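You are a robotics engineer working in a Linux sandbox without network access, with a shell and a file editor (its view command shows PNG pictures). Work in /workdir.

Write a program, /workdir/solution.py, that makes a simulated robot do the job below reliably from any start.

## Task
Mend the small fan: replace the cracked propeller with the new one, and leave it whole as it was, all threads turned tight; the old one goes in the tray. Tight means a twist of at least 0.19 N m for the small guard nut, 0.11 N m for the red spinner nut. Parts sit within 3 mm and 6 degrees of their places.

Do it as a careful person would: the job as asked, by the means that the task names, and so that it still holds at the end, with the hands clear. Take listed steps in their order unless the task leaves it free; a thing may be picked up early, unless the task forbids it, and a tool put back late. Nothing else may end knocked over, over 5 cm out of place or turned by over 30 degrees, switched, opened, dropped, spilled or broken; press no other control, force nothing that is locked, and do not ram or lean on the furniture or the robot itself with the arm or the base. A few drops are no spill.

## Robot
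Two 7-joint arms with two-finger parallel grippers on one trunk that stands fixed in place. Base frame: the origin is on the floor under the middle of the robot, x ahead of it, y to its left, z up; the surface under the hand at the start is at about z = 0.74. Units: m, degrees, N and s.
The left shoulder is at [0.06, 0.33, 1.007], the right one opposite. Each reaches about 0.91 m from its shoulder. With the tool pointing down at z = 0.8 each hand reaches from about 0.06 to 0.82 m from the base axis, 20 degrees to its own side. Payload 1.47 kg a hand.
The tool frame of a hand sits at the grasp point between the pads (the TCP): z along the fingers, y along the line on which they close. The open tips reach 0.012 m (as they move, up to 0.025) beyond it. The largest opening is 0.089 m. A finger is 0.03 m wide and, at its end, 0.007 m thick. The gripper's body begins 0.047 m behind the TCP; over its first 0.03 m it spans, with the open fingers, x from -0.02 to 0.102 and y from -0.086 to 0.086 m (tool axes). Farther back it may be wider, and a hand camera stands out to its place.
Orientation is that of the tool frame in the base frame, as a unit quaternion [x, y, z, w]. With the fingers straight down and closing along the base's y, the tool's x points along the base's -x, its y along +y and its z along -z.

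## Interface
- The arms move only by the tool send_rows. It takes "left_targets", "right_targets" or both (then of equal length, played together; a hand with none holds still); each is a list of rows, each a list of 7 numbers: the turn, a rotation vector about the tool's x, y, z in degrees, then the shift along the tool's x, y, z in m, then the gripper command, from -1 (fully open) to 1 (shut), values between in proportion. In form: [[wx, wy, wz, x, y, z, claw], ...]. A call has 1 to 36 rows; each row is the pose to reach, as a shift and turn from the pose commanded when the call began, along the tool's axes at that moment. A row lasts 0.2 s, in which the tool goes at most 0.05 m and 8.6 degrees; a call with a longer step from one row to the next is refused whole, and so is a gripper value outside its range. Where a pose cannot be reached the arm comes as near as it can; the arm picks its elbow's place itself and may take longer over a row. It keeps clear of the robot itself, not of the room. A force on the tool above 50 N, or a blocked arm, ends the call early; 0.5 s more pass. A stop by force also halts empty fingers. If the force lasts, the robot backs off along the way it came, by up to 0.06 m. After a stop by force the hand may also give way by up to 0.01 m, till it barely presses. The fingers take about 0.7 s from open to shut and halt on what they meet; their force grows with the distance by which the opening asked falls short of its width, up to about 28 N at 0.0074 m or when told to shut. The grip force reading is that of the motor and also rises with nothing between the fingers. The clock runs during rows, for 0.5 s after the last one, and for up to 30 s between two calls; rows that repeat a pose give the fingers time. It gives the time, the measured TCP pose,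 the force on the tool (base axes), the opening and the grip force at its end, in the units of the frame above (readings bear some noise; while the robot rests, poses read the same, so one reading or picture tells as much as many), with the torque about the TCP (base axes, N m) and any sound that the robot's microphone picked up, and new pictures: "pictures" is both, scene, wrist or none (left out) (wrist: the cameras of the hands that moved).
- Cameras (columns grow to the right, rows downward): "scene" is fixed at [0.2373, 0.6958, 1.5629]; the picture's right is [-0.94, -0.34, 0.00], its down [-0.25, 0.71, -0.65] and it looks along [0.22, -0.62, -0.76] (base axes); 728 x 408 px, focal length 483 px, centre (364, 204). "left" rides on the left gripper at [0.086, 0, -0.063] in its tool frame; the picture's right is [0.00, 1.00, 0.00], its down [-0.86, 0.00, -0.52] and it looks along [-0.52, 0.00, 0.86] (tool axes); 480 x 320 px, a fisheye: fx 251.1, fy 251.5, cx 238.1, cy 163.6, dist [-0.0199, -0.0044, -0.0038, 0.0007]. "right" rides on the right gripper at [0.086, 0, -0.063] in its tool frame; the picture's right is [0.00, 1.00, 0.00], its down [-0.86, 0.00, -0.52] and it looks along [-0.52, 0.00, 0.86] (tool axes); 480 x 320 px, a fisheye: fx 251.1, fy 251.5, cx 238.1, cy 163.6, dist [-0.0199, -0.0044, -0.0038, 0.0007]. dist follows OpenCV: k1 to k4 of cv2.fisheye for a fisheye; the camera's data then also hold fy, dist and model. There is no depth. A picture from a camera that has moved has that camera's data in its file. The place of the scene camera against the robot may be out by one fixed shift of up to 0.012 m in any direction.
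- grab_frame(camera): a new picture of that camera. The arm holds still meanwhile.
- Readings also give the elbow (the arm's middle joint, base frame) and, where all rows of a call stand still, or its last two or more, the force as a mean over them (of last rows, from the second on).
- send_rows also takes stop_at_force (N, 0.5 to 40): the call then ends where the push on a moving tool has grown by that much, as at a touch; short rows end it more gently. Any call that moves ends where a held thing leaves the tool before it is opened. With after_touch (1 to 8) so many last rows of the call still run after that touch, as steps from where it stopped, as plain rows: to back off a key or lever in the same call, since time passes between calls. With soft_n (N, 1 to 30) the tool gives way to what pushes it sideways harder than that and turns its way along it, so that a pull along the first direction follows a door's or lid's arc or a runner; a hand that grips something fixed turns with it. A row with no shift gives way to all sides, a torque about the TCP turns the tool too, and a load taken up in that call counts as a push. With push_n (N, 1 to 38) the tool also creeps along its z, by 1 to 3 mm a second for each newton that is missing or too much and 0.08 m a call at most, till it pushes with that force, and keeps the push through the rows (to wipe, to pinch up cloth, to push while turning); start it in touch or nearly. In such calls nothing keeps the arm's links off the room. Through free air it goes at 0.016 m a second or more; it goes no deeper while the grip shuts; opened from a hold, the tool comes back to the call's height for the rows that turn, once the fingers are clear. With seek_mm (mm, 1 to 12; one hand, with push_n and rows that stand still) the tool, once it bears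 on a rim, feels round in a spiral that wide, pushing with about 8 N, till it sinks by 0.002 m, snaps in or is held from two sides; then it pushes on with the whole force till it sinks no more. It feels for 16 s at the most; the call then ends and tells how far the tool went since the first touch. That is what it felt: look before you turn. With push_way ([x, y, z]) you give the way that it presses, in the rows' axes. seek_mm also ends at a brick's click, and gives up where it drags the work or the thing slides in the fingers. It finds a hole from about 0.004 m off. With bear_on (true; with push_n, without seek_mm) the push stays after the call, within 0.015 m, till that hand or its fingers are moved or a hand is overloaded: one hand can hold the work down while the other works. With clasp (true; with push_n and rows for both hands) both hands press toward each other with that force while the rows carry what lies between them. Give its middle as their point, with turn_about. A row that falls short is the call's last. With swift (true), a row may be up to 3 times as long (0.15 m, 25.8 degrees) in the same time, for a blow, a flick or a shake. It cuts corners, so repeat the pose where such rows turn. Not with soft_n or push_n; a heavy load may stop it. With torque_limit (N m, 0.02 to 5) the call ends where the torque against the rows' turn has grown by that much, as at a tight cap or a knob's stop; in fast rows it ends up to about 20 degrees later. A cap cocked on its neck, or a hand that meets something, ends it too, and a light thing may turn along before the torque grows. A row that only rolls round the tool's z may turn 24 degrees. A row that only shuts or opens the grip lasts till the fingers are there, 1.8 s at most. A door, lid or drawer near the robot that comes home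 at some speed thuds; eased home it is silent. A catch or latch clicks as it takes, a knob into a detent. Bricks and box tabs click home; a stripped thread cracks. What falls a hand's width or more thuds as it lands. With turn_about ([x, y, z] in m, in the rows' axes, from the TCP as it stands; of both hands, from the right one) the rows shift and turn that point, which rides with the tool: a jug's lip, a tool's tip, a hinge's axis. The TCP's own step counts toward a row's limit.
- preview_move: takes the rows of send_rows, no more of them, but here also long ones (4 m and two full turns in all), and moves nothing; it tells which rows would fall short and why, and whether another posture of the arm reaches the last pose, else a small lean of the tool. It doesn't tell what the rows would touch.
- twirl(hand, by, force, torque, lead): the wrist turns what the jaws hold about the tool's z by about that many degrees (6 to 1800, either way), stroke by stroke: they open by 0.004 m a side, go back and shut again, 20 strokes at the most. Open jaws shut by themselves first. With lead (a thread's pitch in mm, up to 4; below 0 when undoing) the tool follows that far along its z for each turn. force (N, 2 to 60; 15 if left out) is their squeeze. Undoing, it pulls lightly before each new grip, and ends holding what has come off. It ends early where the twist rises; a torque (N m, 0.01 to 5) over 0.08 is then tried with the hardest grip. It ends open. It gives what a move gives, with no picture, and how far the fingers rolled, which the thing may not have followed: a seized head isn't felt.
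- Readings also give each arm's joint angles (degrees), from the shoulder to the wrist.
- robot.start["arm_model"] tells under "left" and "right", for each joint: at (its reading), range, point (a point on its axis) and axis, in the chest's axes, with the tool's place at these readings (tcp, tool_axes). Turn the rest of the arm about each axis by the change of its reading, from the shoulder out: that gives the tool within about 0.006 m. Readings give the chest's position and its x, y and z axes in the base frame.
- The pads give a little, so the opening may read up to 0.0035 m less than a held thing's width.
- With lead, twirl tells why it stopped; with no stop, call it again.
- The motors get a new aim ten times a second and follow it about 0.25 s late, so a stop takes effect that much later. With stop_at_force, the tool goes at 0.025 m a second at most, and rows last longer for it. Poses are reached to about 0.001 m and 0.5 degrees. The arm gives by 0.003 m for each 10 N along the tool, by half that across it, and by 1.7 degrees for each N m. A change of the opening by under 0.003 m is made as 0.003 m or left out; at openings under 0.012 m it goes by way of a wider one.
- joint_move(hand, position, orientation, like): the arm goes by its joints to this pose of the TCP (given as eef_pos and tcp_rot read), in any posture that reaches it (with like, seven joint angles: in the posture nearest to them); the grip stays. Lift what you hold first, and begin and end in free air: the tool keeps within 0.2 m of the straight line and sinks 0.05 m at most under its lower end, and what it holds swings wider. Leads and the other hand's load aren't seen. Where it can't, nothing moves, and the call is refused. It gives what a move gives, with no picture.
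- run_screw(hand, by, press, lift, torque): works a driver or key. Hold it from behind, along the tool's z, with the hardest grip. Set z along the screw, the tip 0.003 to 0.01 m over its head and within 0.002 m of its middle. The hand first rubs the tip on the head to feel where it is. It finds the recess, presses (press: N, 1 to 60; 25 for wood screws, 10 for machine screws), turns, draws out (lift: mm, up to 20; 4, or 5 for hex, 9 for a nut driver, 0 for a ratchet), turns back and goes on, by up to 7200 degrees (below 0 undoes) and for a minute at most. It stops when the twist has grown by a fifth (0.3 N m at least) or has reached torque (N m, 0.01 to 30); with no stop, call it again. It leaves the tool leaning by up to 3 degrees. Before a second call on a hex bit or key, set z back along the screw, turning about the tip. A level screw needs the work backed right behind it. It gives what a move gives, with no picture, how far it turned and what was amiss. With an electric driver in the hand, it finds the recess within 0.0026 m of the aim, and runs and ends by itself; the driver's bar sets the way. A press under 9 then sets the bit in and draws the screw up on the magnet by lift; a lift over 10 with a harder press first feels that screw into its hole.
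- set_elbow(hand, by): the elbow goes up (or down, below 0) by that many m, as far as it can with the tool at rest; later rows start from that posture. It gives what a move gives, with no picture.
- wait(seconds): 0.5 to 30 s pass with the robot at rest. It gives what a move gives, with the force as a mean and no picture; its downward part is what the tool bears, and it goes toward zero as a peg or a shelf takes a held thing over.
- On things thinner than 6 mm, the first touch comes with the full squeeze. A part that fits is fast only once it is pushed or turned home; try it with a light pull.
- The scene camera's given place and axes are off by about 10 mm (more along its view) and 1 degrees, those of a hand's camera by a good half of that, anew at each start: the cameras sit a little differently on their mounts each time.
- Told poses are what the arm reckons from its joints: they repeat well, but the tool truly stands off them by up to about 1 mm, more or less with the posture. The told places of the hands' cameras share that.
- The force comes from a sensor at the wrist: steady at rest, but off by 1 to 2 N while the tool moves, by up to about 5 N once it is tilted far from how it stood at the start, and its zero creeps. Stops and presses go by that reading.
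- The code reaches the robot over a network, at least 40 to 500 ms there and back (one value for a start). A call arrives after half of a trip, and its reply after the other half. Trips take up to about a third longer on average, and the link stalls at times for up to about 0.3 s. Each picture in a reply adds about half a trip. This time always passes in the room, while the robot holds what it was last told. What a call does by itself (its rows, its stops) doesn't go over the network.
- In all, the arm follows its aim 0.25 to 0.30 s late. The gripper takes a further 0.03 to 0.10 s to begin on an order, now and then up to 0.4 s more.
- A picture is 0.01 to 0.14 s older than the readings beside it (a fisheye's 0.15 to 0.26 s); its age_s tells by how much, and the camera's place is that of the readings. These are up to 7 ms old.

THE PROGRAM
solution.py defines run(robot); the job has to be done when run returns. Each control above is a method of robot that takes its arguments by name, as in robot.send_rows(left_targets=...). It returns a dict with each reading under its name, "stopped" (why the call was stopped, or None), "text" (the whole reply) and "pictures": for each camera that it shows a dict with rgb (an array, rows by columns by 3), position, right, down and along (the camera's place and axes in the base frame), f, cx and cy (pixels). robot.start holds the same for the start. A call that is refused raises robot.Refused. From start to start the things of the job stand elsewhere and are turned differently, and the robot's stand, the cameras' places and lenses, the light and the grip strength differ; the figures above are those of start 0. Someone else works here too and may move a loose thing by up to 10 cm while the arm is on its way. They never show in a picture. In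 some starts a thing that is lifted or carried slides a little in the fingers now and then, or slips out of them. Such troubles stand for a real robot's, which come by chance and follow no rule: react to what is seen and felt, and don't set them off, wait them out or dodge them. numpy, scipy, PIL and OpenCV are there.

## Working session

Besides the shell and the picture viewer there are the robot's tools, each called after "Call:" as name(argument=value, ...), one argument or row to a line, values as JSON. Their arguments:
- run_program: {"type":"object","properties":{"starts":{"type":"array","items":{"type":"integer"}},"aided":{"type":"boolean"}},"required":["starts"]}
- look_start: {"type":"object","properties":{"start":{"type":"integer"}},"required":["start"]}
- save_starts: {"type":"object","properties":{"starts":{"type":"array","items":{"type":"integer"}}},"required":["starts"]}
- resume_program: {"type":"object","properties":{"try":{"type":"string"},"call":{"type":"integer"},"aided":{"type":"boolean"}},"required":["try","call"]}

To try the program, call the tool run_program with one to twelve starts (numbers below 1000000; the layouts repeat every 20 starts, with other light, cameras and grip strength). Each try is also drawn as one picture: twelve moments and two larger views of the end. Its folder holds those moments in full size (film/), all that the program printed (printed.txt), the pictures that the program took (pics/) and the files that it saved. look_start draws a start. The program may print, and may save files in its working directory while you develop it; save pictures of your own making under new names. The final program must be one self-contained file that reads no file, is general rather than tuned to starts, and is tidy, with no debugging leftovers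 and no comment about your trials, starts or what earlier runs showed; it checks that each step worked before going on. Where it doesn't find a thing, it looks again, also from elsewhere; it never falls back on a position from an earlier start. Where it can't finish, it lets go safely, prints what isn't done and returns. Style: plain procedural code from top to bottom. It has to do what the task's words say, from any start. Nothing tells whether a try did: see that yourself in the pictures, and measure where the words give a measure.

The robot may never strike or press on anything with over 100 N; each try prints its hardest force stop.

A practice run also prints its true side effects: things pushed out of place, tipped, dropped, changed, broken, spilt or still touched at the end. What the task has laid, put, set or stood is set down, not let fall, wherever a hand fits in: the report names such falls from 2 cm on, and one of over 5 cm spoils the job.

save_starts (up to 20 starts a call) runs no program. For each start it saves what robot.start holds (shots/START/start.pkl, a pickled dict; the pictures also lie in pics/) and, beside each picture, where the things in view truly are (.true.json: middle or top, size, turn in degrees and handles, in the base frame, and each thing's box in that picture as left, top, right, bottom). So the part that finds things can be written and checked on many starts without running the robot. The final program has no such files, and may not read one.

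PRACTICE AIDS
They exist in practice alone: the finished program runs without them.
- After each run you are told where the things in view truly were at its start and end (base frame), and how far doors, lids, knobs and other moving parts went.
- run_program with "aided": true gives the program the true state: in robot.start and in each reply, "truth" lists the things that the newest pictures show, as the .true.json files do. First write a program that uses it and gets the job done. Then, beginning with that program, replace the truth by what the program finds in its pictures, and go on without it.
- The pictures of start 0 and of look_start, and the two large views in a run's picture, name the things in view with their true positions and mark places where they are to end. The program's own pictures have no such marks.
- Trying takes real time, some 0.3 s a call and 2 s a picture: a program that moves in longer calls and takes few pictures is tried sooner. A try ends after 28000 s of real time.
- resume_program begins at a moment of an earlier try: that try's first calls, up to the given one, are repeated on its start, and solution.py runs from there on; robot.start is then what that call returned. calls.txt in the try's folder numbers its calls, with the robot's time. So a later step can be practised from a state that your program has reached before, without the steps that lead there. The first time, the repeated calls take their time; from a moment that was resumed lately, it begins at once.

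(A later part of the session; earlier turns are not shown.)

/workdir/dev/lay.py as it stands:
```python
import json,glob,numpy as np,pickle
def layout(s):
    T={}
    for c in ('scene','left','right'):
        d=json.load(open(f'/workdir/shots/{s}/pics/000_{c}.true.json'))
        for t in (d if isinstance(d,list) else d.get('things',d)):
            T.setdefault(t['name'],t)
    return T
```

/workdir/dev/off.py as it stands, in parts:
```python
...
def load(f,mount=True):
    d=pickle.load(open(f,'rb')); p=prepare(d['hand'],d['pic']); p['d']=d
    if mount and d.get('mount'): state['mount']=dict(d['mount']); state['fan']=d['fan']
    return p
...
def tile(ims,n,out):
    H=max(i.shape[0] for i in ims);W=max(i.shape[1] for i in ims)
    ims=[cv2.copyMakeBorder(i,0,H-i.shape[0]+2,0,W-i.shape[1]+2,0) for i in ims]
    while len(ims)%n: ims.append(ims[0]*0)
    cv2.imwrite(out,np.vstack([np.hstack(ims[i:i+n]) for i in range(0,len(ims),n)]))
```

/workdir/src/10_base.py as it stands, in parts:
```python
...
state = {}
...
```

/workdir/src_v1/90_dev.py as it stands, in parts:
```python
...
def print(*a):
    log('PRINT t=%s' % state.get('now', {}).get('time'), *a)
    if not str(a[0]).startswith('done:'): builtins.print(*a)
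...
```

```bash
cd /workdir && cat src/80_run.py src/90_dev.py dev/x4.py dev/build.sh dev/lg.sh dev/ed.py dev/off.py
```

```text
# ---------------------------------------------------------------- looking for things

RIGHT_STATIONS = (([0.05, -0.30, 0.36], 0), ([-0.10, -0.30, 0.34], 170), ([0.0, -0.15, 0.36], 90),
                  ([0.0, -0.38, 0.38], -90))
LEFT_STATIONS = (([0.03, 0.38, 0.40], 0), ([-0.03, 0.38, 0.38], -90), ([-0.03, 0.42, 0.38], 90))


def survey(hand, stations):
    """Pictures of the table from high up; a station is an offset from the fan and a facing."""
    set_fingers(hand, FULL_OPENING)
    for offset, facing in stations:
        reach(hand, state['fan'][hand] + offset, down(facing))
        yield look(hand)


def locate_block(hand):
    """The holes of the pin block, from left to right."""
    fan = state['fan'][hand]
    for picture in survey(hand, RIGHT_STATIONS[1:] + RIGHT_STATIONS[:1]):
        holes = find_block(picture, fan + [-0.12, -0.2, 0])
        if holes is not None:
            facing = best_facing(hand, holes[1], bearing(holes[2] - holes[0]) + np.array([0, 180]))
            picture = view_from(hand, holes[1], down(facing), [0.02, 0, 0.09])
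            holes = [find_round(picture, HOLE_MARK, hole, 0.008) for hole in holes]
            if all(hole is not None for hole in holes):
                return sorted(holes, key=lambda hole: -hole[1])
    raise Trouble('the pin block was not found')


def locate_tray(hand):
    for picture in survey(hand, RIGHT_STATIONS):
        tray = find_tray(picture, state['fan'][hand] + [0, -0.28, 0])
        if tray is not None:
            return tray
    raise Trouble('the tray was not found')


def locate_new_propeller(hand):
    """The top of the new propeller's hub and the direction of its blades."""
    fan = state['fan'][hand]
    for picture in survey(hand, LEFT_STATIONS):
        hub = find_propeller(picture, fan + [0, 0.3, 0], 0.36)
        if hub is not None:
            facing = best_facing(hand, hub + up(0.2), bearing(hub - fan) + np.array([-40, 0, 40]))
            picture = view_from(hand, hub, down(facing), [-0.02, 0, 0.21])
            hub = find_propeller(picture, hub, 0.16)
            hub = None if hub is None else find_round(picture, BORE_MARK, hub, 0.03)
            if hub is not None:
                return hub, blade_turn(picture, 'green', hub)
    raise Trouble('the new propeller was not found')


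def locate_guard(hand):
    """The badge of the front guard on the table and the direction of its tabs."""
    around = state['at'][GUARD['name']]
    tops = grid(around, 0.2, 0.003)
    for picture in views_round(hand, around):
        scores = badge_scores(picture, tops)
        if scores.max() > 0.15:
            top = best_cell(tops, scores)
            picture = view_from(hand, top, down(state['lugs'][0] + 300), [-0.01, 0, 0.14])
            top = find_round(picture, BADGE_MARK, top, 0.02)
            if top is not None:
                return top, tab_turn(picture, top)
    raise Trouble('the front guard was not found')


def locate_spinner(hand):
    around = state['at'][SPINNER['name']]
    for picture in views_round(hand, around):
        top = find_round(picture, SPINNER_MARK, around, 0.14)
        if top is not None:
            return top
    raise Trouble('the spinner nut was not found')


def spot_for_guard(hand):
    """The free place on the table with most room for the guard's rim and tabs."""
    fan = state['fan'][hand]
    cells = grid(fan + [0, 0.38, 0.008], 0.39, 0.004)
    space = np.minimum(room(list(survey(hand, LEFT_STATIONS)), cells), gap_to_fan(cells))
    gaps = [space - GUARD_RADIUS]
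    for angle in state['lugs']:
        tab = np.round(-0.131 * unit(angle)[:2] / 0.004).astype(int)
        gaps.append(np.roll(space, tab, (0, 1)) - 0.009)
    gap = np.where(apart(cells, SHOULDER[hand]) < 0.64, np.min(gaps, 0), -1)
    print('done: room', gap.max())
    return level(best_cell(cells, np.minimum(gap, 0.04) - 0.03 * apart(cells, fan)), fan[2])


def spot_for_spinner(hand):
    fan = state['fan'][hand]
    cells = grid(fan + [0, -0.25, 0.008], 0.3, 0.004)
    space = np.minimum(room(list(survey(hand, RIGHT_STATIONS[:2])), cells), apart(cells, state['holes'][1]) - 0.05)
    score = np.minimum(space, 0.06) + np.minimum(gap_to_fan(cells), 0.1) - 0.1 * apart(cells, fan + [-0.15, 0, 0])
    return level(best_cell(cells, score), fan[2])


def spot_in_tray(hand, tray):
    """Where the hub goes and which way the camera and a blade face, with most room for blades and hand."""
    middle, turn, half = tray
    hubs = grid(middle, 0.024, 0.004).reshape(-1, 1, 3)
    best = -1, None, None
    for facing in np.arange(0, 360, 5.0):
        if abs(winding(hand, middle, facing) - 180) > 155:
            continue
        lobes = hubs + 0.043 * unit(facing + np.array([0, 120, 240]))
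        walls = np.minimum(half[0] - np.abs((lobes - middle) @ unit(turn)),
                           half[1] - np.abs((lobes - middle) @ unit(turn + 90))) - 0.004
        gaps = np.minimum(np.minimum(walls, gap_to_fan(lobes)).min(1) - 0.055,
                          gap_to_fan(hubs + hand_outline(np.zeros(3), facing)).min(1))
        if gaps.max() > best[0]:
            best = gaps.max(), hubs[gaps.argmax(), 0], facing
    return best[1:]


# ---------------------------------------------------------------- the job

def get_bearings():
    hand = work_with(RIGHT)
    views = calibrate(hand, find_fan(hand))
    state['lugs'] = pin_bearings(views, state['fan'][hand])
    state['holes'] = locate_block(hand)
    calibrate(work_with(LEFT), state['fan'][RIGHT] + up(BADGE_TOP))
    state['pins'] = [plan_pin(angle, hole) for angle, hole in zip(state['lugs'], state['holes'])]


def take_guard_off():
    hand = work_with(LEFT)
    spot = spot_for_guard(hand)
    facing = state['lugs'][0] + 300
    take(hand, GUARD, state['fan'][hand] + up(BADGE_TOP), facing)
    shift(hand, up(0.015), step=0.004)
    set_down(hand, GUARD, spot, down(facing), 0.268)


def take_spinner_off():
    hand = work_with(RIGHT)
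    fan = state['fan'][hand]
    spot = spot_for_spinner(hand)
    take(hand, SPINNER, fan + up(SPINNER_FOOT + SPINNER_HEIGHT), facing_at(hand, fan, 180))
    unscrew(hand)
    shift(hand, up(0.015), step=0.005)
    set_down(hand, SPINNER, spot, down(best_facing(hand, spot, np.arange(0, 360, 15))), 0.215)


def discard_old_propeller():
    hand = work_with(RIGHT)
    fan = state['fan'][hand]
    tray = locate_tray(hand)
    foot, facing = spot_in_tray(hand, tray)
    hub = fan + up(HUB_FOOT + HUB_HEIGHT)
    state['blades'] = blade_turn(view_from(hand, hub, down(facing_at(hand, fan, 100)), [0, 0, 0.14]), 'red', hub)
    take(hand, OLD_PROPELLER, hub, best_facing(hand, hub, state['blades'] + np.array([0, 120, 240])))
    shift(hand, up(0.05), step=0.006)
    set_down(hand, OLD_PROPELLER, foot + up(0.004), down(facing), 0.235)
    print('done: tray moved', apart(locate_tray(hand)[0], tray[0]), state['blades'])


def tighten_guard_nut():
    hand = work_with(RIGHT)
    fan = state['fan'][hand]
    take(hand, GUARD_NUT, fan + up(GUARD_NUT_TOP), facing_at(hand, fan, 150))
    tighten(hand, GUARD_NUT)
    let_go(hand, GUARD_NUT, 0.09)


def fit_new_propeller():
    hand = work_with(LEFT)
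    fan = state['fan'][hand]
    hub, turn = locate_new_propeller(hand)
    facing = best_facing(hand, hub, turn + np.arange(0, 360, 60))
    pick(hand, NEW_PROPELLER, hub, facing)
    shift(hand, up(0.04), unit(bearing(hub - fan)) * max(0, 0.25 - apart(hub, fan)), step=0.015)
    seat = fan + up(HUB_FOOT + HUB_HEIGHT)
    rotation = down(best_facing(hand, seat, facing + state['blades'] - turn + np.array([0, 120, 240])))
    mouth = fan + up(SHAFT_TOP + HUB_HEIGHT)
    carry(hand, NEW_PROPELLER, mouth + up(0.02), rotation, 0.235)
    feel_into(hand, mouth - rotation.apply(state['held']), 0.008)
    touch(hand, place(hand)[2] - 0.046, force=6, step=0.0025)
    print('done: hub short by', held_top(hand)[2] - seat[2])
    let_go(hand, NEW_PROPELLER, 0.05)


def fit_spinner():
    hand = work_with(RIGHT)
    fan = state['fan'][hand]
    top = locate_spinner(hand)
    pick(hand, SPINNER, top, best_facing(hand, top, np.arange(0, 360, 15)))
    rotation = down(facing_at(hand, fan, 150))
    mouth = fan + up(SHAFT_TOP + SPINNER_HEIGHT)
    carry(hand, SPINNER, mouth + up(0.018), rotation, 0.215)
    feel_into(hand, mouth - rotation.apply(state['held']), 0.007)
    tighten(hand, SPINNER)
    let_go(hand, SPINNER)
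    top = fan + up(SPINNER_FOOT + SPINNER_HEIGHT)
    print('done: spinner proud by', feel_height(hand, top) - top[2])


def fit_guard():
    hand = work_with(LEFT)
    seat = state['fan'][hand] + up(BADGE_TOP)
    top, turn = locate_guard(hand)
    lug = np.mean([wrap(bearing(pin['home'] - state['fan'][pin['hand']]) - pin['angle']) for pin in state['pins']])
    lug += state['lugs'][0]
    turn = wrap(turn - lug, 120)
    pick(hand, GUARD, top, lug + turn + 300)
    rotation = down(facing_of(attitude(hand)) - turn)
    carry(hand, GUARD, seat + up(0.025), rotation, 0.268)
    aim = seat - rotation.apply(state['held'])
    move(hand, aim + up(0.018), rotation=rotation, hold=1)
    lower(hand, aim, 0.005, force=4)
    print('done: guard turn', turn, 'short by', held_top(hand)[2] - seat[2])
    let_go(hand, GUARD)
    print('done: guard proud by', feel_height(hand, seat) - seat[2])


def run(robot):
    state.clear()
    state.update(robot=robot, now=robot.start, table=NOMINAL_TABLE, fan={}, at={},
                 opening={LEFT: FULL_OPENING, RIGHT: FULL_OPENING}, mount={LEFT: np.zeros(6), RIGHT: np.zeros(6)})
    get_bearings()
    steps = [*[(park_pin, pin) for pin in state['pins']], (take_guard_off,), (take_spinner_off,),
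             (discard_old_propeller,), (tighten_guard_nut,), (fit_new_propeller,), (fit_spinner,), (fit_guard,),
             *[(fit_pin, pin) for pin in state['pins'][::-1]]]
    for step, *arguments in steps:
        for attempt in range(3):
            try:
                step(*arguments)
                break
            except Missed as trouble:
                print(trouble)
            except Slipped as trouble:
                print(trouble, step.__name__)
                hand = LEFT if place(LEFT)[1] < 0.52 or apart(place(RIGHT), [0.3, -0.53, 0]) < 0.02 else RIGHT
                for picture, _ in zip(views_round(hand, level(place(hand), state['table'])), range(3)):
                    pass
                return
        print('done:', step.__name__)
    rest(RIGHT)
    rest(LEFT)


# ======================= dev wrapper =======================
import pickle, sys, builtins, traceback, time as _time
_real_run = globals().get('experiment', None) or run
_LOG = open('log.txt', 'w')
def log(*a):
    _LOG.write(' '.join(str(np.round(x, 4).tolist()) if isinstance(x, (np.ndarray, float, np.floating)) else str(x) for x in a) + '\n'); _LOG.flush()
def print(*a):
    log('PRINT t=%s' % state.get('now', {}).get('time'), *a)
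    if not str(a[0]).startswith('done:'): builtins.print(*a)
def _stack():
    out = []; f = sys._getframe(2)
    while f and f.f_code.co_name not in ('run', 'experiment'):
        if f.f_code.co_name not in ('send', 'follow', 'call', '<listcomp>'): out.append(f.f_code.co_name)
        f = f.f_back
    return '/'.join(out[::-1])
class _Proxy:
    def __init__(s, r): s.r = r; s.start = r.start; s.Refused = r.Refused; s.n = 0; s.k = 0
    def __getattr__(s, name):
        def call(**k):
            s.k += 1
            r = getattr(s.r, name)(**k)
            where = _stack()
            if name == 'grab_frame':
                cam = k['camera']; s.n += 1
                pic = dict(r['pictures'][cam])
                pickle.dump(dict(pic=pic, hand=cam, truth=r.get('truth'), where=where, mount=state.get('mount'), fan=state.get('fan'),
                                 r={a: b for a, b in state.get('now', {}).items() if a not in ('pictures', 'truth', 'arm_model')}), open('p%03d.pkl' % s.n, 'wb'))
                state['truth'] = r.get('truth')
                log('#%d pic p%03d %s %s' % (s.k, s.n, cam, where))
                return r
            h = k.get('hand') or ('left' if 'left_targets' in k else 'right' if 'right_targets' in k else state.get('last_hand', 'left'))
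            state['last_hand'] = h
            extra = [l.replace("the force on the tool changed by as much as was asked; the commanded pose now lies on the row's line, as far along as the tool got", 'TOUCH')[:170] for l in r['text'].split('\n') if not l.startswith(('time', 'left_', 'right_', 'chest', 'left joints', 'right joints', 'stops so far'))]
            q = Rotation.from_quat(r[h + '_tcp_rot']); z = q.apply([0, 0, 1])
            log('#%d t%.1f %s %s %s' % (s.k, r['time'], h[0].upper(), where, '' if name == 'send_rows' else name), 'p', np.array(r[h + '_eef_pos']), 'fac %.1f tilt %.1f' % (wrap(facing_of(q)), np.degrees(np.arccos(min(1, -z[2])))), 'F', r[h + '_wrist_force'], 'Tz', r[h + '_torque'][2], 'w', r[h + '_opening'], 'J %d %d %d %d' % tuple(np.array(r[h + '_joint angles'])[[0, 1, 2, 6]]), extra or '')
            return r
        return call
def run(robot):
    try:
        _real_run(_Proxy(robot))
    except Exception as e:
        log(traceback.format_exc()); builtins.print('CRASH', repr(e)[:200])

def setup(robot):
    state.clear()
    state.update(robot=robot, now=robot.start, table=NOMINAL_TABLE, fan={}, at={},
                 opening={LEFT: FULL_OPENING, RIGHT: FULL_OPENING}, mount={LEFT: np.zeros(6), RIGHT: np.zeros(6)})
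    get_bearings()
def pins_truth(hand):
    look(hand)
    return [(t['centre'],t['tilt']) for t in state['truth'] if 'pin' in t['name'].split()]
def experiment(robot):
    setup(robot)
    rng=np.random.default_rng(int(state['fan'][RIGHT][0]*1e7))
    for pin in state['pins']:
        try:
            if pin['angle']<60:
                park_pin(pin); fit_pin(pin)
            hand=work_with(pin['hand']); fan=state['fan'][hand]
            top = fan + PIN_CIRCLE * unit(pin['angle']) + up(TAB_TOP + PIN_HEAD)
            rot=down(pin['angle'], pin['lean'])
            grip_pin(hand, top, rot, TAB_TOP + PIN_HEAD - LUG_TOP, 0.003)
            shift(hand, up(0.03), step=0.003)
            a=wrap(pin['angle'])%360
            b={0:-50,1:165,2:250}[int(round(a/120))%3]
            h=[0.19,0.19,0.08][rng.integers(3)] ; r=0.165 if h>.1 else 0.2
            if int(round(a/120))%3==2: h=0.19; r=.175
            p=fan+r*unit(b)+up(h)
            travel(hand,p,down(b),0.19,step=0.03)
            d=unit(b+(90 if a>60 else -90)); v=[0.01,0.03][rng.integers(2)]
            back=attitude(hand).inv()
            rows=[[0,0,0,*back.apply(d*v*(k+1)*(1 if k<2 else 2/(k+1))),1 if k<1 else 0.4] for k in range(3)]
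            state['now']=robot.send_rows(**{hand+'_targets':rows}); state['opening'][hand]=0.0267
            robot.wait(seconds=3)
            set_fingers(hand,FULL_OPENING)
            reach(hand,p,down(facing_at(hand,p,150)))
            T=pins_truth(hand)
            log('DROP h',h,'v',v*5,'at',p[:2]-fan[:2],[(np.round(np.array(c)-level(fan,.74),3).tolist(),t) for c,t in T if c[2]<.87])
        except Trouble as e:
            log('TROUBLE',e); set_fingers(hand,0.05)
    for hand,st in ((RIGHT,RIGHT_STATIONS),(LEFT,LEFT_STATIONS)):
        list(survey(work_with(hand),st))
    hand=work_with(RIGHT)
    if abs(state['fan'][hand][0]-.455)<.01:
        p=spot_for_spinner(hand); set_fingers(hand,0.021)
        p=level([.36,-.55],state['table'])
        for lean in (0,30,45,60,68):
            reach(hand,p,down(70)); travel(hand,p+up(0.055),down(70,lean),hold=2)
            touch(hand,p[2]); log('LEAN',lean,place(hand)[2]-p[2],reading(hand,'joint angles'))
            shift(hand,up(0.05))
#!/bin/bash
# build.sh final | dev [experiment]
cd /workdir
if [ "$1" = final ]; then cat src/[1-8]*.py > solution.py
else cat src/[1-8]*.py ${2:+dev/$2.py} src/90_dev.py > solution.py; fi
python -m py_compile solution.py && wc -l solution.py
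#!/bin/bash
# lg.sh RUN from to [width]: compact log
awk -v a=$2 -v b=$3 '/^#/{n=substr($1,2)+0} n>=a&&n<=b' /workdir/runs/$1/log.txt | sed -e 's/travel\/move/tm/; s/\/shift//; s/\/<genexpr>//; s/stopped in row \([0-9]*\) ([a-z]* hand): /r\1 /; s/, / /g; s/0\.\([0-9][0-9][0-9]\)/.\1/g; s/  / /g; s/ J [-0-9]* [-0-9]* [-0-9]* [-0-9]*//; s/ t[0-9.]* / /; s/set_fingers/sf/' | cut -c1-${4:-200}

def edit(p,*pairs):
    s=open(p).read()
    for a,b in pairs:
        assert s.count(a)>=1,(p,a)
        s=s.replace(a,b)
    open(p,'w').write(s)
def between(p,a,b,new):
    s=open(p).read(); i=s.index(a); j=s.index(b,i) if b else len(s)
    open(p,'w').write(s[:i]+new+s[j:])
import sys,pickle,glob,os,numpy as np,cv2
ns={}
exec(''.join(open(f).read() for f in sorted(glob.glob('/workdir/src/[1-8]*.py'))),ns)
globals().update({k:v for k,v in ns.items() if not k.startswith('__')})
state.update(mount={'left':np.zeros(6),'right':np.zeros(6)},table=.74,fan={})
def load(f,mount=True):
    d=pickle.load(open(f,'rb')); p=prepare(d['hand'],d['pic']); p['d']=d
    if mount and d.get('mount'): state['mount']=dict(d['mount']); state['fan']=d['fan']
    return p
def ortho(p,c,half,res):
    uv=project(p,grid(np.array(c,float),half,res)[::-1,::-1]).astype(np.float32)
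    return cv2.remap(p['rgb'],uv[...,0],uv[...,1],cv2.INTER_CUBIC)[...,::-1].copy()
def tile(ims,n,out):
    H=max(i.shape[0] for i in ims);W=max(i.shape[1] for i in ims)
    ims=[cv2.copyMakeBorder(i,0,H-i.shape[0]+2,0,W-i.shape[1]+2,0) for i in ims]
    while len(ims)%n: ims.append(ims[0]*0)
    cv2.imwrite(out,np.vstack([np.hstack(ims[i:i+n]) for i in range(0,len(ims),n)]))
```

```bash
cd /workdir; ls runs; grep -h DROP runs/022*/log.txt | cut -c1-250; ls runs/022_start21
```

```text
002_start0
003_start0
004_start0
005_start0
006_start0
007_start0
008_start0
009_start0
010_start1
010_start2
010_start3
010_start4
010_start5
010_start6
010_start7
010_start8
011_start27
012_start27
013_start27
014_start25
014_start29
014_start30
014_start33
014_start34
014_start35
015_start21
015_start47
016_start20
016_start25
016_start47
017_start25
018_start25
019_start25
020_start25
021_start22
021_start23
021_start29
021_start30
021_start33
021_start47
022_start21
022_start23
022_start25
022_start26
022_start35
022_start47
DROP h 0.08 v 0.15 at [0.1286, -0.1532] [([0.141, -0.169, 0.011], 90)]
DROP h 0.19 v 0.05 at [-0.1594, 0.0427] [([0.141, -0.169, 0.011], 90), ([-0.165, 0.05, 0.008], 90)]
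DROP h 0.19 v 0.15 at [-0.0599, -0.1644] [([0.141, -0.169, 0.011], 90), ([-0.165, 0.05, 0.008], 90), ([-0.015, -0.1, 0.008], 90)]
DROP h 0.08 v 0.05 at [0.1286, -0.1532] [([0.114, -0.173, 0.008], 90)]
DROP h 0.19 v 0.05 at [-0.1594, 0.0427] [([0.114, -0.173, 0.008], 90), ([-0.048, 0.198, 0.008], 90)]
DROP h 0.19 v 0.15 at [-0.0599, -0.1644] [([0.114, -0.173, 0.008], 90), ([-0.048, 0.198, 0.008], 90), ([-0.004, -0.179, 0.008], 90)]
DROP h 0.19 v 0.15 at [0.1061, -0.1264] [([0.198, -0.022, 0.008], 90)]
DROP h 0.08 v 0.05 at [-0.1932, 0.0518] [([0.198, -0.022, 0.008], 90), ([-0.224, 0.006, 0.008], 90)]
DROP h 0.19 v 0.05 at [-0.0599, -0.1644] [([0.198, -0.022, 0.008], 90), ([-0.224, 0.006, 0.008], 90), ([-0.033, -0.143, 0.013], 180)]
calls.txt
film
film.png
log.txt
p001.pkl
p002.pkl
p003.pkl
p004.pkl
p005.pkl
p006.pkl
p007.pkl
p008.pkl
p009.pkl
p010.pkl
p011.pkl
p012.pkl
p013.pkl
p014.pkl
p015.pkl
p016.pkl
p017.pkl
p018.pkl
p019.pkl
p020.pkl
p021.pkl
p022.pkl
p023.pkl
p024.pkl
p025.pkl
p026.pkl
p027.pkl
p028.pkl
p029.pkl
p030.pkl
p031.pkl
p032.pkl
p033.pkl
p034.pkl
p035.pkl
p036.pkl
p037.pkl
pics
printed.txt
solution.py
```

View /workdir/start0/pics/000_scene.png

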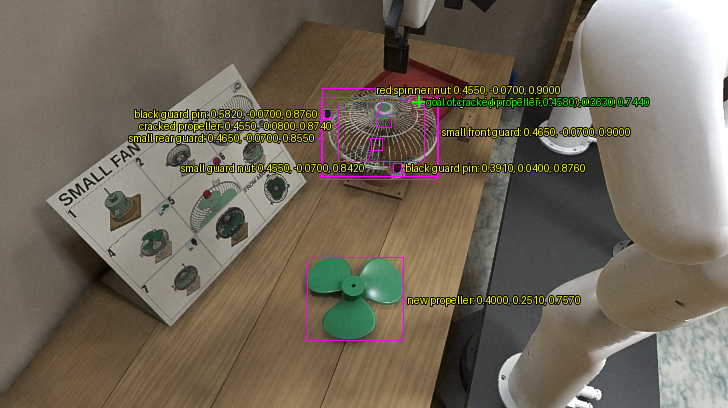

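```bash
cd /workdir && cat > /tmp/a.py <<'E'
import sys; sys.path.insert(0,'dev')
from off import *
ims=[]
for run in ('022_start21','022_start26'):
    fs=[f for f in sorted(glob.glob(f'runs/{run}/p*.pkl'))]
    ps=[load(f) for f in fs]
    sv=[(f,p) for f,p in zip(fs,ps) if 'survey' in p['d']['where']][-7:]
    print(run,[f[-8:] for f,p in sv], state['fan'])
    for f,p in sv[:4]+sv[5:6]+sv[4:5]:
        ims.append(p['rgb'][...,::-1].copy())
tile(ims,3,'v/a.png')
print([t for t in ps[-5]['d']['truth'] if 'pin' in t['name'].split()])
E
python /tmp/a.py; grep -h -B3 -A3 "left the tool" runs/0{10,21}*/log.txt | cut -c1-230 | head -40
```

```text
022_start21 ['p031.pkl', 'p032.pkl', 'p033.pkl', 'p034.pkl', 'p035.pkl', 'p036.pkl', 'p037.pkl'] {'right': array([0.50410596, 0.03091136, 0.7377207 ]), 'left': array([0.50506203, 0.03123076, 0.73890971])}
022_start26 ['p031.pkl', 'p032.pkl', 'p033.pkl', 'p034.pkl', 'p035.pkl', 'p036.pkl', 'p037.pkl'] {'right': array([ 0.50474115, -0.01897222,  0.73850593]), 'left': array([ 0.50545974, -0.01873229,  0.73871315])}
[{'name': 'black guard pin', 'centre': [0.703, -0.041, 0.748], 'size': [0.015, 0.015, 0.026], 'yaw': 140.0, 'tilt': 90, 'foot_top_z': [0.74, 0.755]}, {'name': 'black guard pin', 'centre': [0.281, -0.013, 0.748], 'size': [0.015, 0.015, 0.026], 'yaw': 2.0, 'tilt': 90, 'foot_top_z': [0.738, 0.757]}, {'name': 'black guard pin', 'centre': [0.472, -0.162, 0.753], 'size': [0.015, 0.015, 0.026], 'yaw': 13.0, 'tilt': 180, 'foot_top_z': [0.74, 0.765]}]
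#60 t91.4 L park_pin/grip_pin/lower/shift/<genexpr>  p [0.686, 0.0787, 0.9023] fac -0.0 tilt 0.2 F [-0.2, 0.5, 2.6] Tz 0.01 w 0.0207 J 21 46 0 21 
#61 t92.5 L park_pin/grip_pin/set_fingers  p [0.6864, 0.0798, 0.9025] fac 0.0 tilt 0.2 F [-0.5, 1.6, 4.1] Tz 0.01 w 0.0148 J 21 46 0 21 
#62 t96.0 L park_pin/shift/<genexpr>  p [0.6859, 0.0791, 0.9415] fac -0.1 tilt 0.1 F [0.2, 0.5, -0.4] Tz 0.0 w 0.0148 J 21 46 0 21 ['heard: pop']
#63 t98.5 L park_pin/insert_pin/view_from/travel/move  p [0.4995, -0.0187, 0.9893] fac -57.6 tilt 0.4 F [-0.4, -0.2, -0.1] Tz 0.0 w 0.0 J 27 17 13 -16 ['heard: thud', 'stopped in row 11 (left hand): the held thing left the tool; t
PRINT t=98.5 the held thing slipped out park_pin
#64 t100.0 L views_round/set_fingers  p [0.4994, -0.0188, 0.9893] fac -57.5 tilt 0.4 F [0.0, 0.1, 0.2] Tz 0.02 w 0.0888 J 27 17 13 -16 
#65 t101.1 L views_round/reach/move  p [0.4991, -0.0188, 1.0485] fac -57.6 tilt 0.4 F [0.1, 0.3, -0.2] Tz 0.01 w 0.0888 J 27 17 13 -16 grep: runs/010*/log.txt: No such file or directory
```

View /workdir/v/a.png

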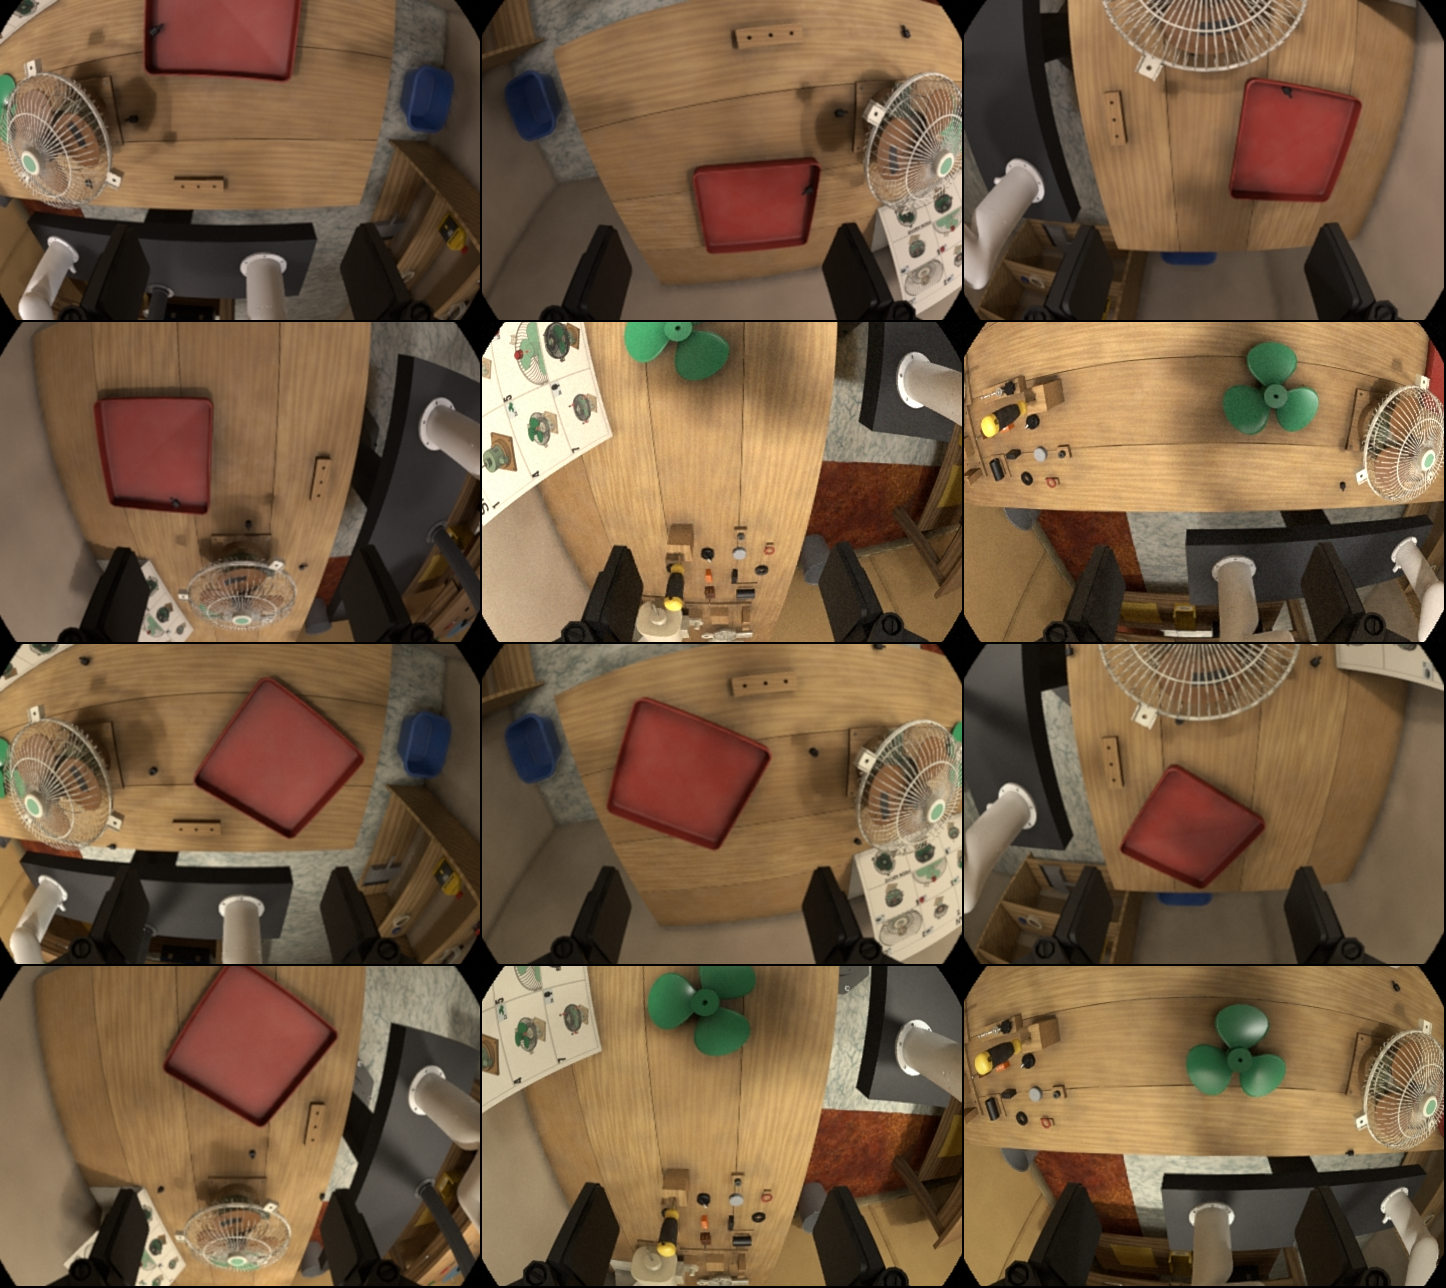

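```bash
cd /workdir && grep -l "left the tool" runs/*/calls.txt runs/*/printed.txt runs/*/log.txt 2>/dev/null; for r in runs/010_start2 runs/010_start7; do echo $r; cut -c1-170 $r/printed.txt | tail -12; done; head -5 runs/021_start22/calls.txt | cut -c1-200; python dev/lay.py 2>&1 | head -30 | cut -c1-220
```

```text
runs/004_start0/printed.txt
runs/010_start2/printed.txt
runs/010_start7/printed.txt
runs/021_start22/log.txt
runs/022_start25/log.txt
runs/010_start2
   carried front t 110.9 in tool mm [ 0.3 -9.5 41.3] relyaw 179 tilt 1 open 0.04 gf 27.9
   back front t 116.0 in tool mm [ 0.7 -9.4 43.1] relyaw 179 tilt 1 open 0.04 gf 27.8
     123.0 ['stopped in row 5 (left hand): touch']
      T small front guard [0.564, 0.08, 0.9] -90.0 0 [0.87, 0.93]
      T new propeller [0.535, 0.351, 0.757] -134.0 0 [0.74, 0.774]
      T new propeller [0.535, 0.351, 0.757] -134.0 0 [0.74, 0.774]
      T new propeller [0.535, 0.351, 0.757] -134.0 0 [0.74, 0.774]
   lifted new prop t 138.9 in tool mm [ 4.5  9.5 30.5] relyaw 120 tilt 0 open 0.0423 gf 27.7
   carried new prop t 145.0 in tool mm [ 4.5  8.8 30.1] relyaw 120 tilt 0 open 0.0423 gf 28.0
   back new prop t 150.2 in tool mm [ 4.3  9.9 30.4] relyaw 120 tilt 0 open 0.0423 gf 27.4
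     152.5 ['stopped in row 6 (left hand): touch']
      T new propeller [0.533, 0.381, 0.757] -134.0 0 [0.74, 0.774]
runs/010_start7
   carried front t 102.3 in tool mm [ 0.5 -8.8 41.6] relyaw 180 tilt 1 open 0.0399 gf 27.4
   back front t 106.7 in tool mm [-0.2 -9.3 41.3] relyaw 179 tilt 1 open 0.0399 gf 27.6
     112.6 ['stopped in row 5 (left hand): touch']
      T small front guard [0.615, 0.03, 0.9] -90.0 0 [0.87, 0.93]
      T new propeller [0.532, 0.327, 0.757] -2.0 0 [0.74, 0.774]
      T new propeller [0.532, 0.327, 0.757] -2.0 0 [0.74, 0.774]
      T new propeller [0.532, 0.327, 0.757] -2.0 0 [0.74, 0.774]
   lifted new prop t 126.5 in tool mm [ 4.  -8.7 29.6] relyaw 240 tilt 0 open 0.0423 gf 28.3
   carried new prop t 132.0 in tool mm [ 4.1 -8.7 29.7] relyaw 240 tilt 0 open 0.0423 gf 27.5
   back new prop t 136.5 in tool mm [ 4.4 -9.3 29.3] relyaw 240 tilt 0 open 0.0423 gf 27.4
     138.2 ['stopped in row 5 (left hand): touch']
      T new propeller [0.524, 0.356, 0.757] -2.0 0 [0.74, 0.774]
1 2.7 s joint_move
2 5.2 s send_rows
3 5.3 s grab_frame
4 8.0 s send_rows
5 8.1 s grab_frame
```

```bash
cd /workdir && for r in runs/004_start0 runs/010_start2 runs/010_start7; do echo $r; grep -B9 -A3 "left the tool" $r/printed.txt | cut -c1-170 ; done; cat dev/lay.py | head -30; python - <<'E'
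import json,glob
for s in range(20):
    T={}
    for f in glob.glob(f'shots/{s}/pics/*.true.json'):
        d=json.load(open(f))
        for t in (d if isinstance(d,list) else d.get('things',[])): T[t['name']]=t
    print(s,[(k[:12],[round(x,3) for x in v['centre'][:2]],v.get('yaw')) for k,v in T.items() if k in('red spinner nut','new propeller','small guard nut') or 'tray' in k or 'leaf' in k])
E
```

```text
runs/004_start0
0 t 30.5 pos [0.3887, -0.1845, 0.9742] ypr [-120.3, 0.5, -0.1] F [0.0, 0.1, -0.3] T [-0.01, 0.01, 0.0] open 0.0147 gf 27.9 J7 -33.1
     32.2 ['heard: thud', 'stopped in row 4 (right hand): the held thing left the tool; the commanded pose is now the measured one']
1 t 32.2 pos [0.2998, -0.1903, 0.9692] ypr [-89.8, -0.3, -0.2] F [0.1, 0.1, -0.1] T [-0.02, 0.02, 0.01] open 0.0 gf 22.5 J7 -53.6
2 t 34.5 pos [0.3005, -0.0509, 0.9999] ypr [-90.0, 0.2, 0.0] F [0.0, 0.0, -0.2] T [0.0, 0.0, 0.0] open 0.0 gf 23.1 J7 -41.2
L t 37.6 pos [0.3012, 0.1288, 1.0028] ypr [89.4, 5.8, -1.3] F [-9.3, 36.8, 9.2] T [-3.81, -0.75, -0.81] open 0.0888 gf 0.0 J7 -60.3
runs/010_start2
C [0.555 0.08  0.   ] [{'name': 'new propeller', 'centre': [0.535, 0.351, 0.757], 'size': [0.174, 0.185, 0.034], 'yaw': -134.0, 'tilt': 0, 'foot_top_z': [0.74, 0.774]}]
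grip lean 20 t 16.6 pos [0.68, 0.08, 0.8973] ypr [179.8, 20.1, 0.1] F [0.3, -0.2, -0.7] T [-0.02, 0.12, -0.04] open 0.026 gf 27.5 J7 31.6
   pulled black t 19.1 in tool mm [-5.8 -0.3 21.8] relyaw 90 tilt 0 open 0.026 gf 28.1
     21.1 ['stopped in row 3 (right hand): the held thing left the tool; the commanded pose is now the measured one']
   carried black t 21.1 in tool mm [-75.8  11.1 156.9] relyaw 91 tilt 2 open 0.0 gf 22.8
     22.7 ['right hand out of reach, approached as far as the arm can: row 1 (row 1: the arm is stretched; short by 0.001 m and 3.0 degrees)']
      T black guard pin [0.682, 0.079, 0.876] -90.0 2 [0.863, 0.889]
runs/010_start7
C [0.605 0.03  0.   ] [{'name': 'new propeller', 'centre': [0.532, 0.327, 0.757], 'size': [0.174, 0.185, 0.034], 'yaw': -2.0, 'tilt': 0, 'foot_top_z': [0.74, 0.774]}]
grip lean 25 t 15.7 pos [0.7291, 0.0304, 0.8967] ypr [179.9, 25.2, -0.4] F [-0.4, 1.1, 0.8] T [0.1, -0.06, 0.09] open 0.026 gf 28.2 J7 20.2
     18.1 ['heard: pop']
   pulled black t 18.1 in tool mm [-6.6 -0.4 21.6] relyaw 90 tilt 0 open 0.026 gf 27.8
     19.5 ['heard: snap', 'stopped in row 3 (right hand): the held thing left the tool; the commanded pose is now the measured one']
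   carried black t 19.5 in tool mm [-71.1   0.4 130.5] relyaw 91 tilt 0 open 0.0 gf 22.7
     20.7 ['right hand out of reach, approached as far as the arm can: row 2 (row 2: the arm is stretched; short by 0.008 m and 8.0 degrees)']
      T black guard pin [0.732, 0.03, 0.876] -90.0 0 [0.863, 0.888]
import json,glob,numpy as np,pickle
def layout(s):
    T={}
    for c in ('scene','left','right'):
        d=json.load(open(f'/workdir/shots/{s}/pics/000_{c}.true.json'))
        for t in (d if isinstance(d,list) else d.get('things',d)):
            T.setdefault(t['name'],t)
    return T
0 [('new propelle', [0.4, 0.251], -138.0), ('small guard ', [0.455, -0.07], -90.0), ('red spinner ', [0.455, -0.07], -90.0)]
1 [('new propelle', [0.54, 0.278], -117.0), ('small guard ', [0.505, 0.03], -90.0), ('red spinner ', [0.505, 0.03], -90.0)]
2 [('new propelle', [0.535, 0.351], -134.0), ('small guard ', [0.555, 0.08], -90.0), ('red spinner ', [0.555, 0.08], -90.0)]
3 [('new propelle', [0.42, 0.304], -153.0), ('small guard ', [0.455, 0.03], -90.0), ('red spinner ', [0.455, 0.03], -90.0)]
4 [('new propelle', [0.576, 0.21], -21.0), ('small guard ', [0.555, -0.07], -90.0), ('red spinner ', [0.555, -0.07], -90.0)]
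5 [('new propelle', [0.587, 0.399], -84.0), ('red spinner ', [0.555, 0.03], -90.0)]
6 [('new propelle', [0.511, 0.295], -5.0), ('small guard ', [0.505, -0.02], -90.0), ('red spinner ', [0.505, -0.02], -90.0)]
7 [('new propelle', [0.532, 0.327], -2.0), ('small guard ', [0.605, 0.03], -90.0), ('red spinner ', [0.605, 0.03], -90.0)]
8 [('new propelle', [0.499, 0.286], 6.0), ('small guard ', [0.555, 0.03], -90.0), ('red spinner ', [0.555, 0.03], -90.0)]
9 [('new propelle', [0.377, 0.289], 108.0), ('small guard ', [0.455, -0.07], -90.0), ('red spinner ', [0.455, -0.07], -90.0)]
10 [('new propelle', [0.436, 0.39], 157.0), ('small guard ', [0.455, 0.03], -90.0), ('red spinner ', [0.455, 0.03], -90.0), ('tray', [0.463, -0.192], -91.0)]
11 [('new propelle', [0.485, 0.367], -70.0), ('small guard ', [0.555, 0.08], -90.0), ('red spinner ', [0.555, 0.08], -90.0)]
12 [('new propelle', [0.543, 0.301], -147.0), ('small guard ', [0.555, -0.02], -90.0), ('red spinner ', [0.555, -0.02], -90.0)]
13 [('new propelle', [0.473, 0.413], 91.0)]
14 [('new propelle', [0.447, 0.149], 83.0), ('small guard ', [0.455, -0.12], -90.0), ('red spinner ', [0.455, -0.12], -90.0), ('tray', [0.475, -0.499], -72.0)]
15 [('new propelle', [0.687, 0.223], -95.0), ('small guard ', [0.605, 0.03], -90.0), ('red spinner ', [0.605, 0.03], -90.0)]
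16 [('new propelle', [0.481, 0.244], -68.0), ('small guard ', [0.505, 0.03], -90.0), ('red spinner ', [0.505, 0.03], -90.0)]
17 [('new propelle', [0.47, 0.329], 151.0), ('small guard ', [0.505, 0.03], -90.0), ('red spinner ', [0.505, 0.03], -90.0)]
18 [('new propelle', [0.452, 0.231], -76.0), ('small guard ', [0.455, -0.02], -90.0), ('red spinner ', [0.455, -0.02], -90.0)]
19 [('new propelle', [0.415, 0.291], -84.0), ('red spinner ', [0.505, -0.02], -90.0)]
```

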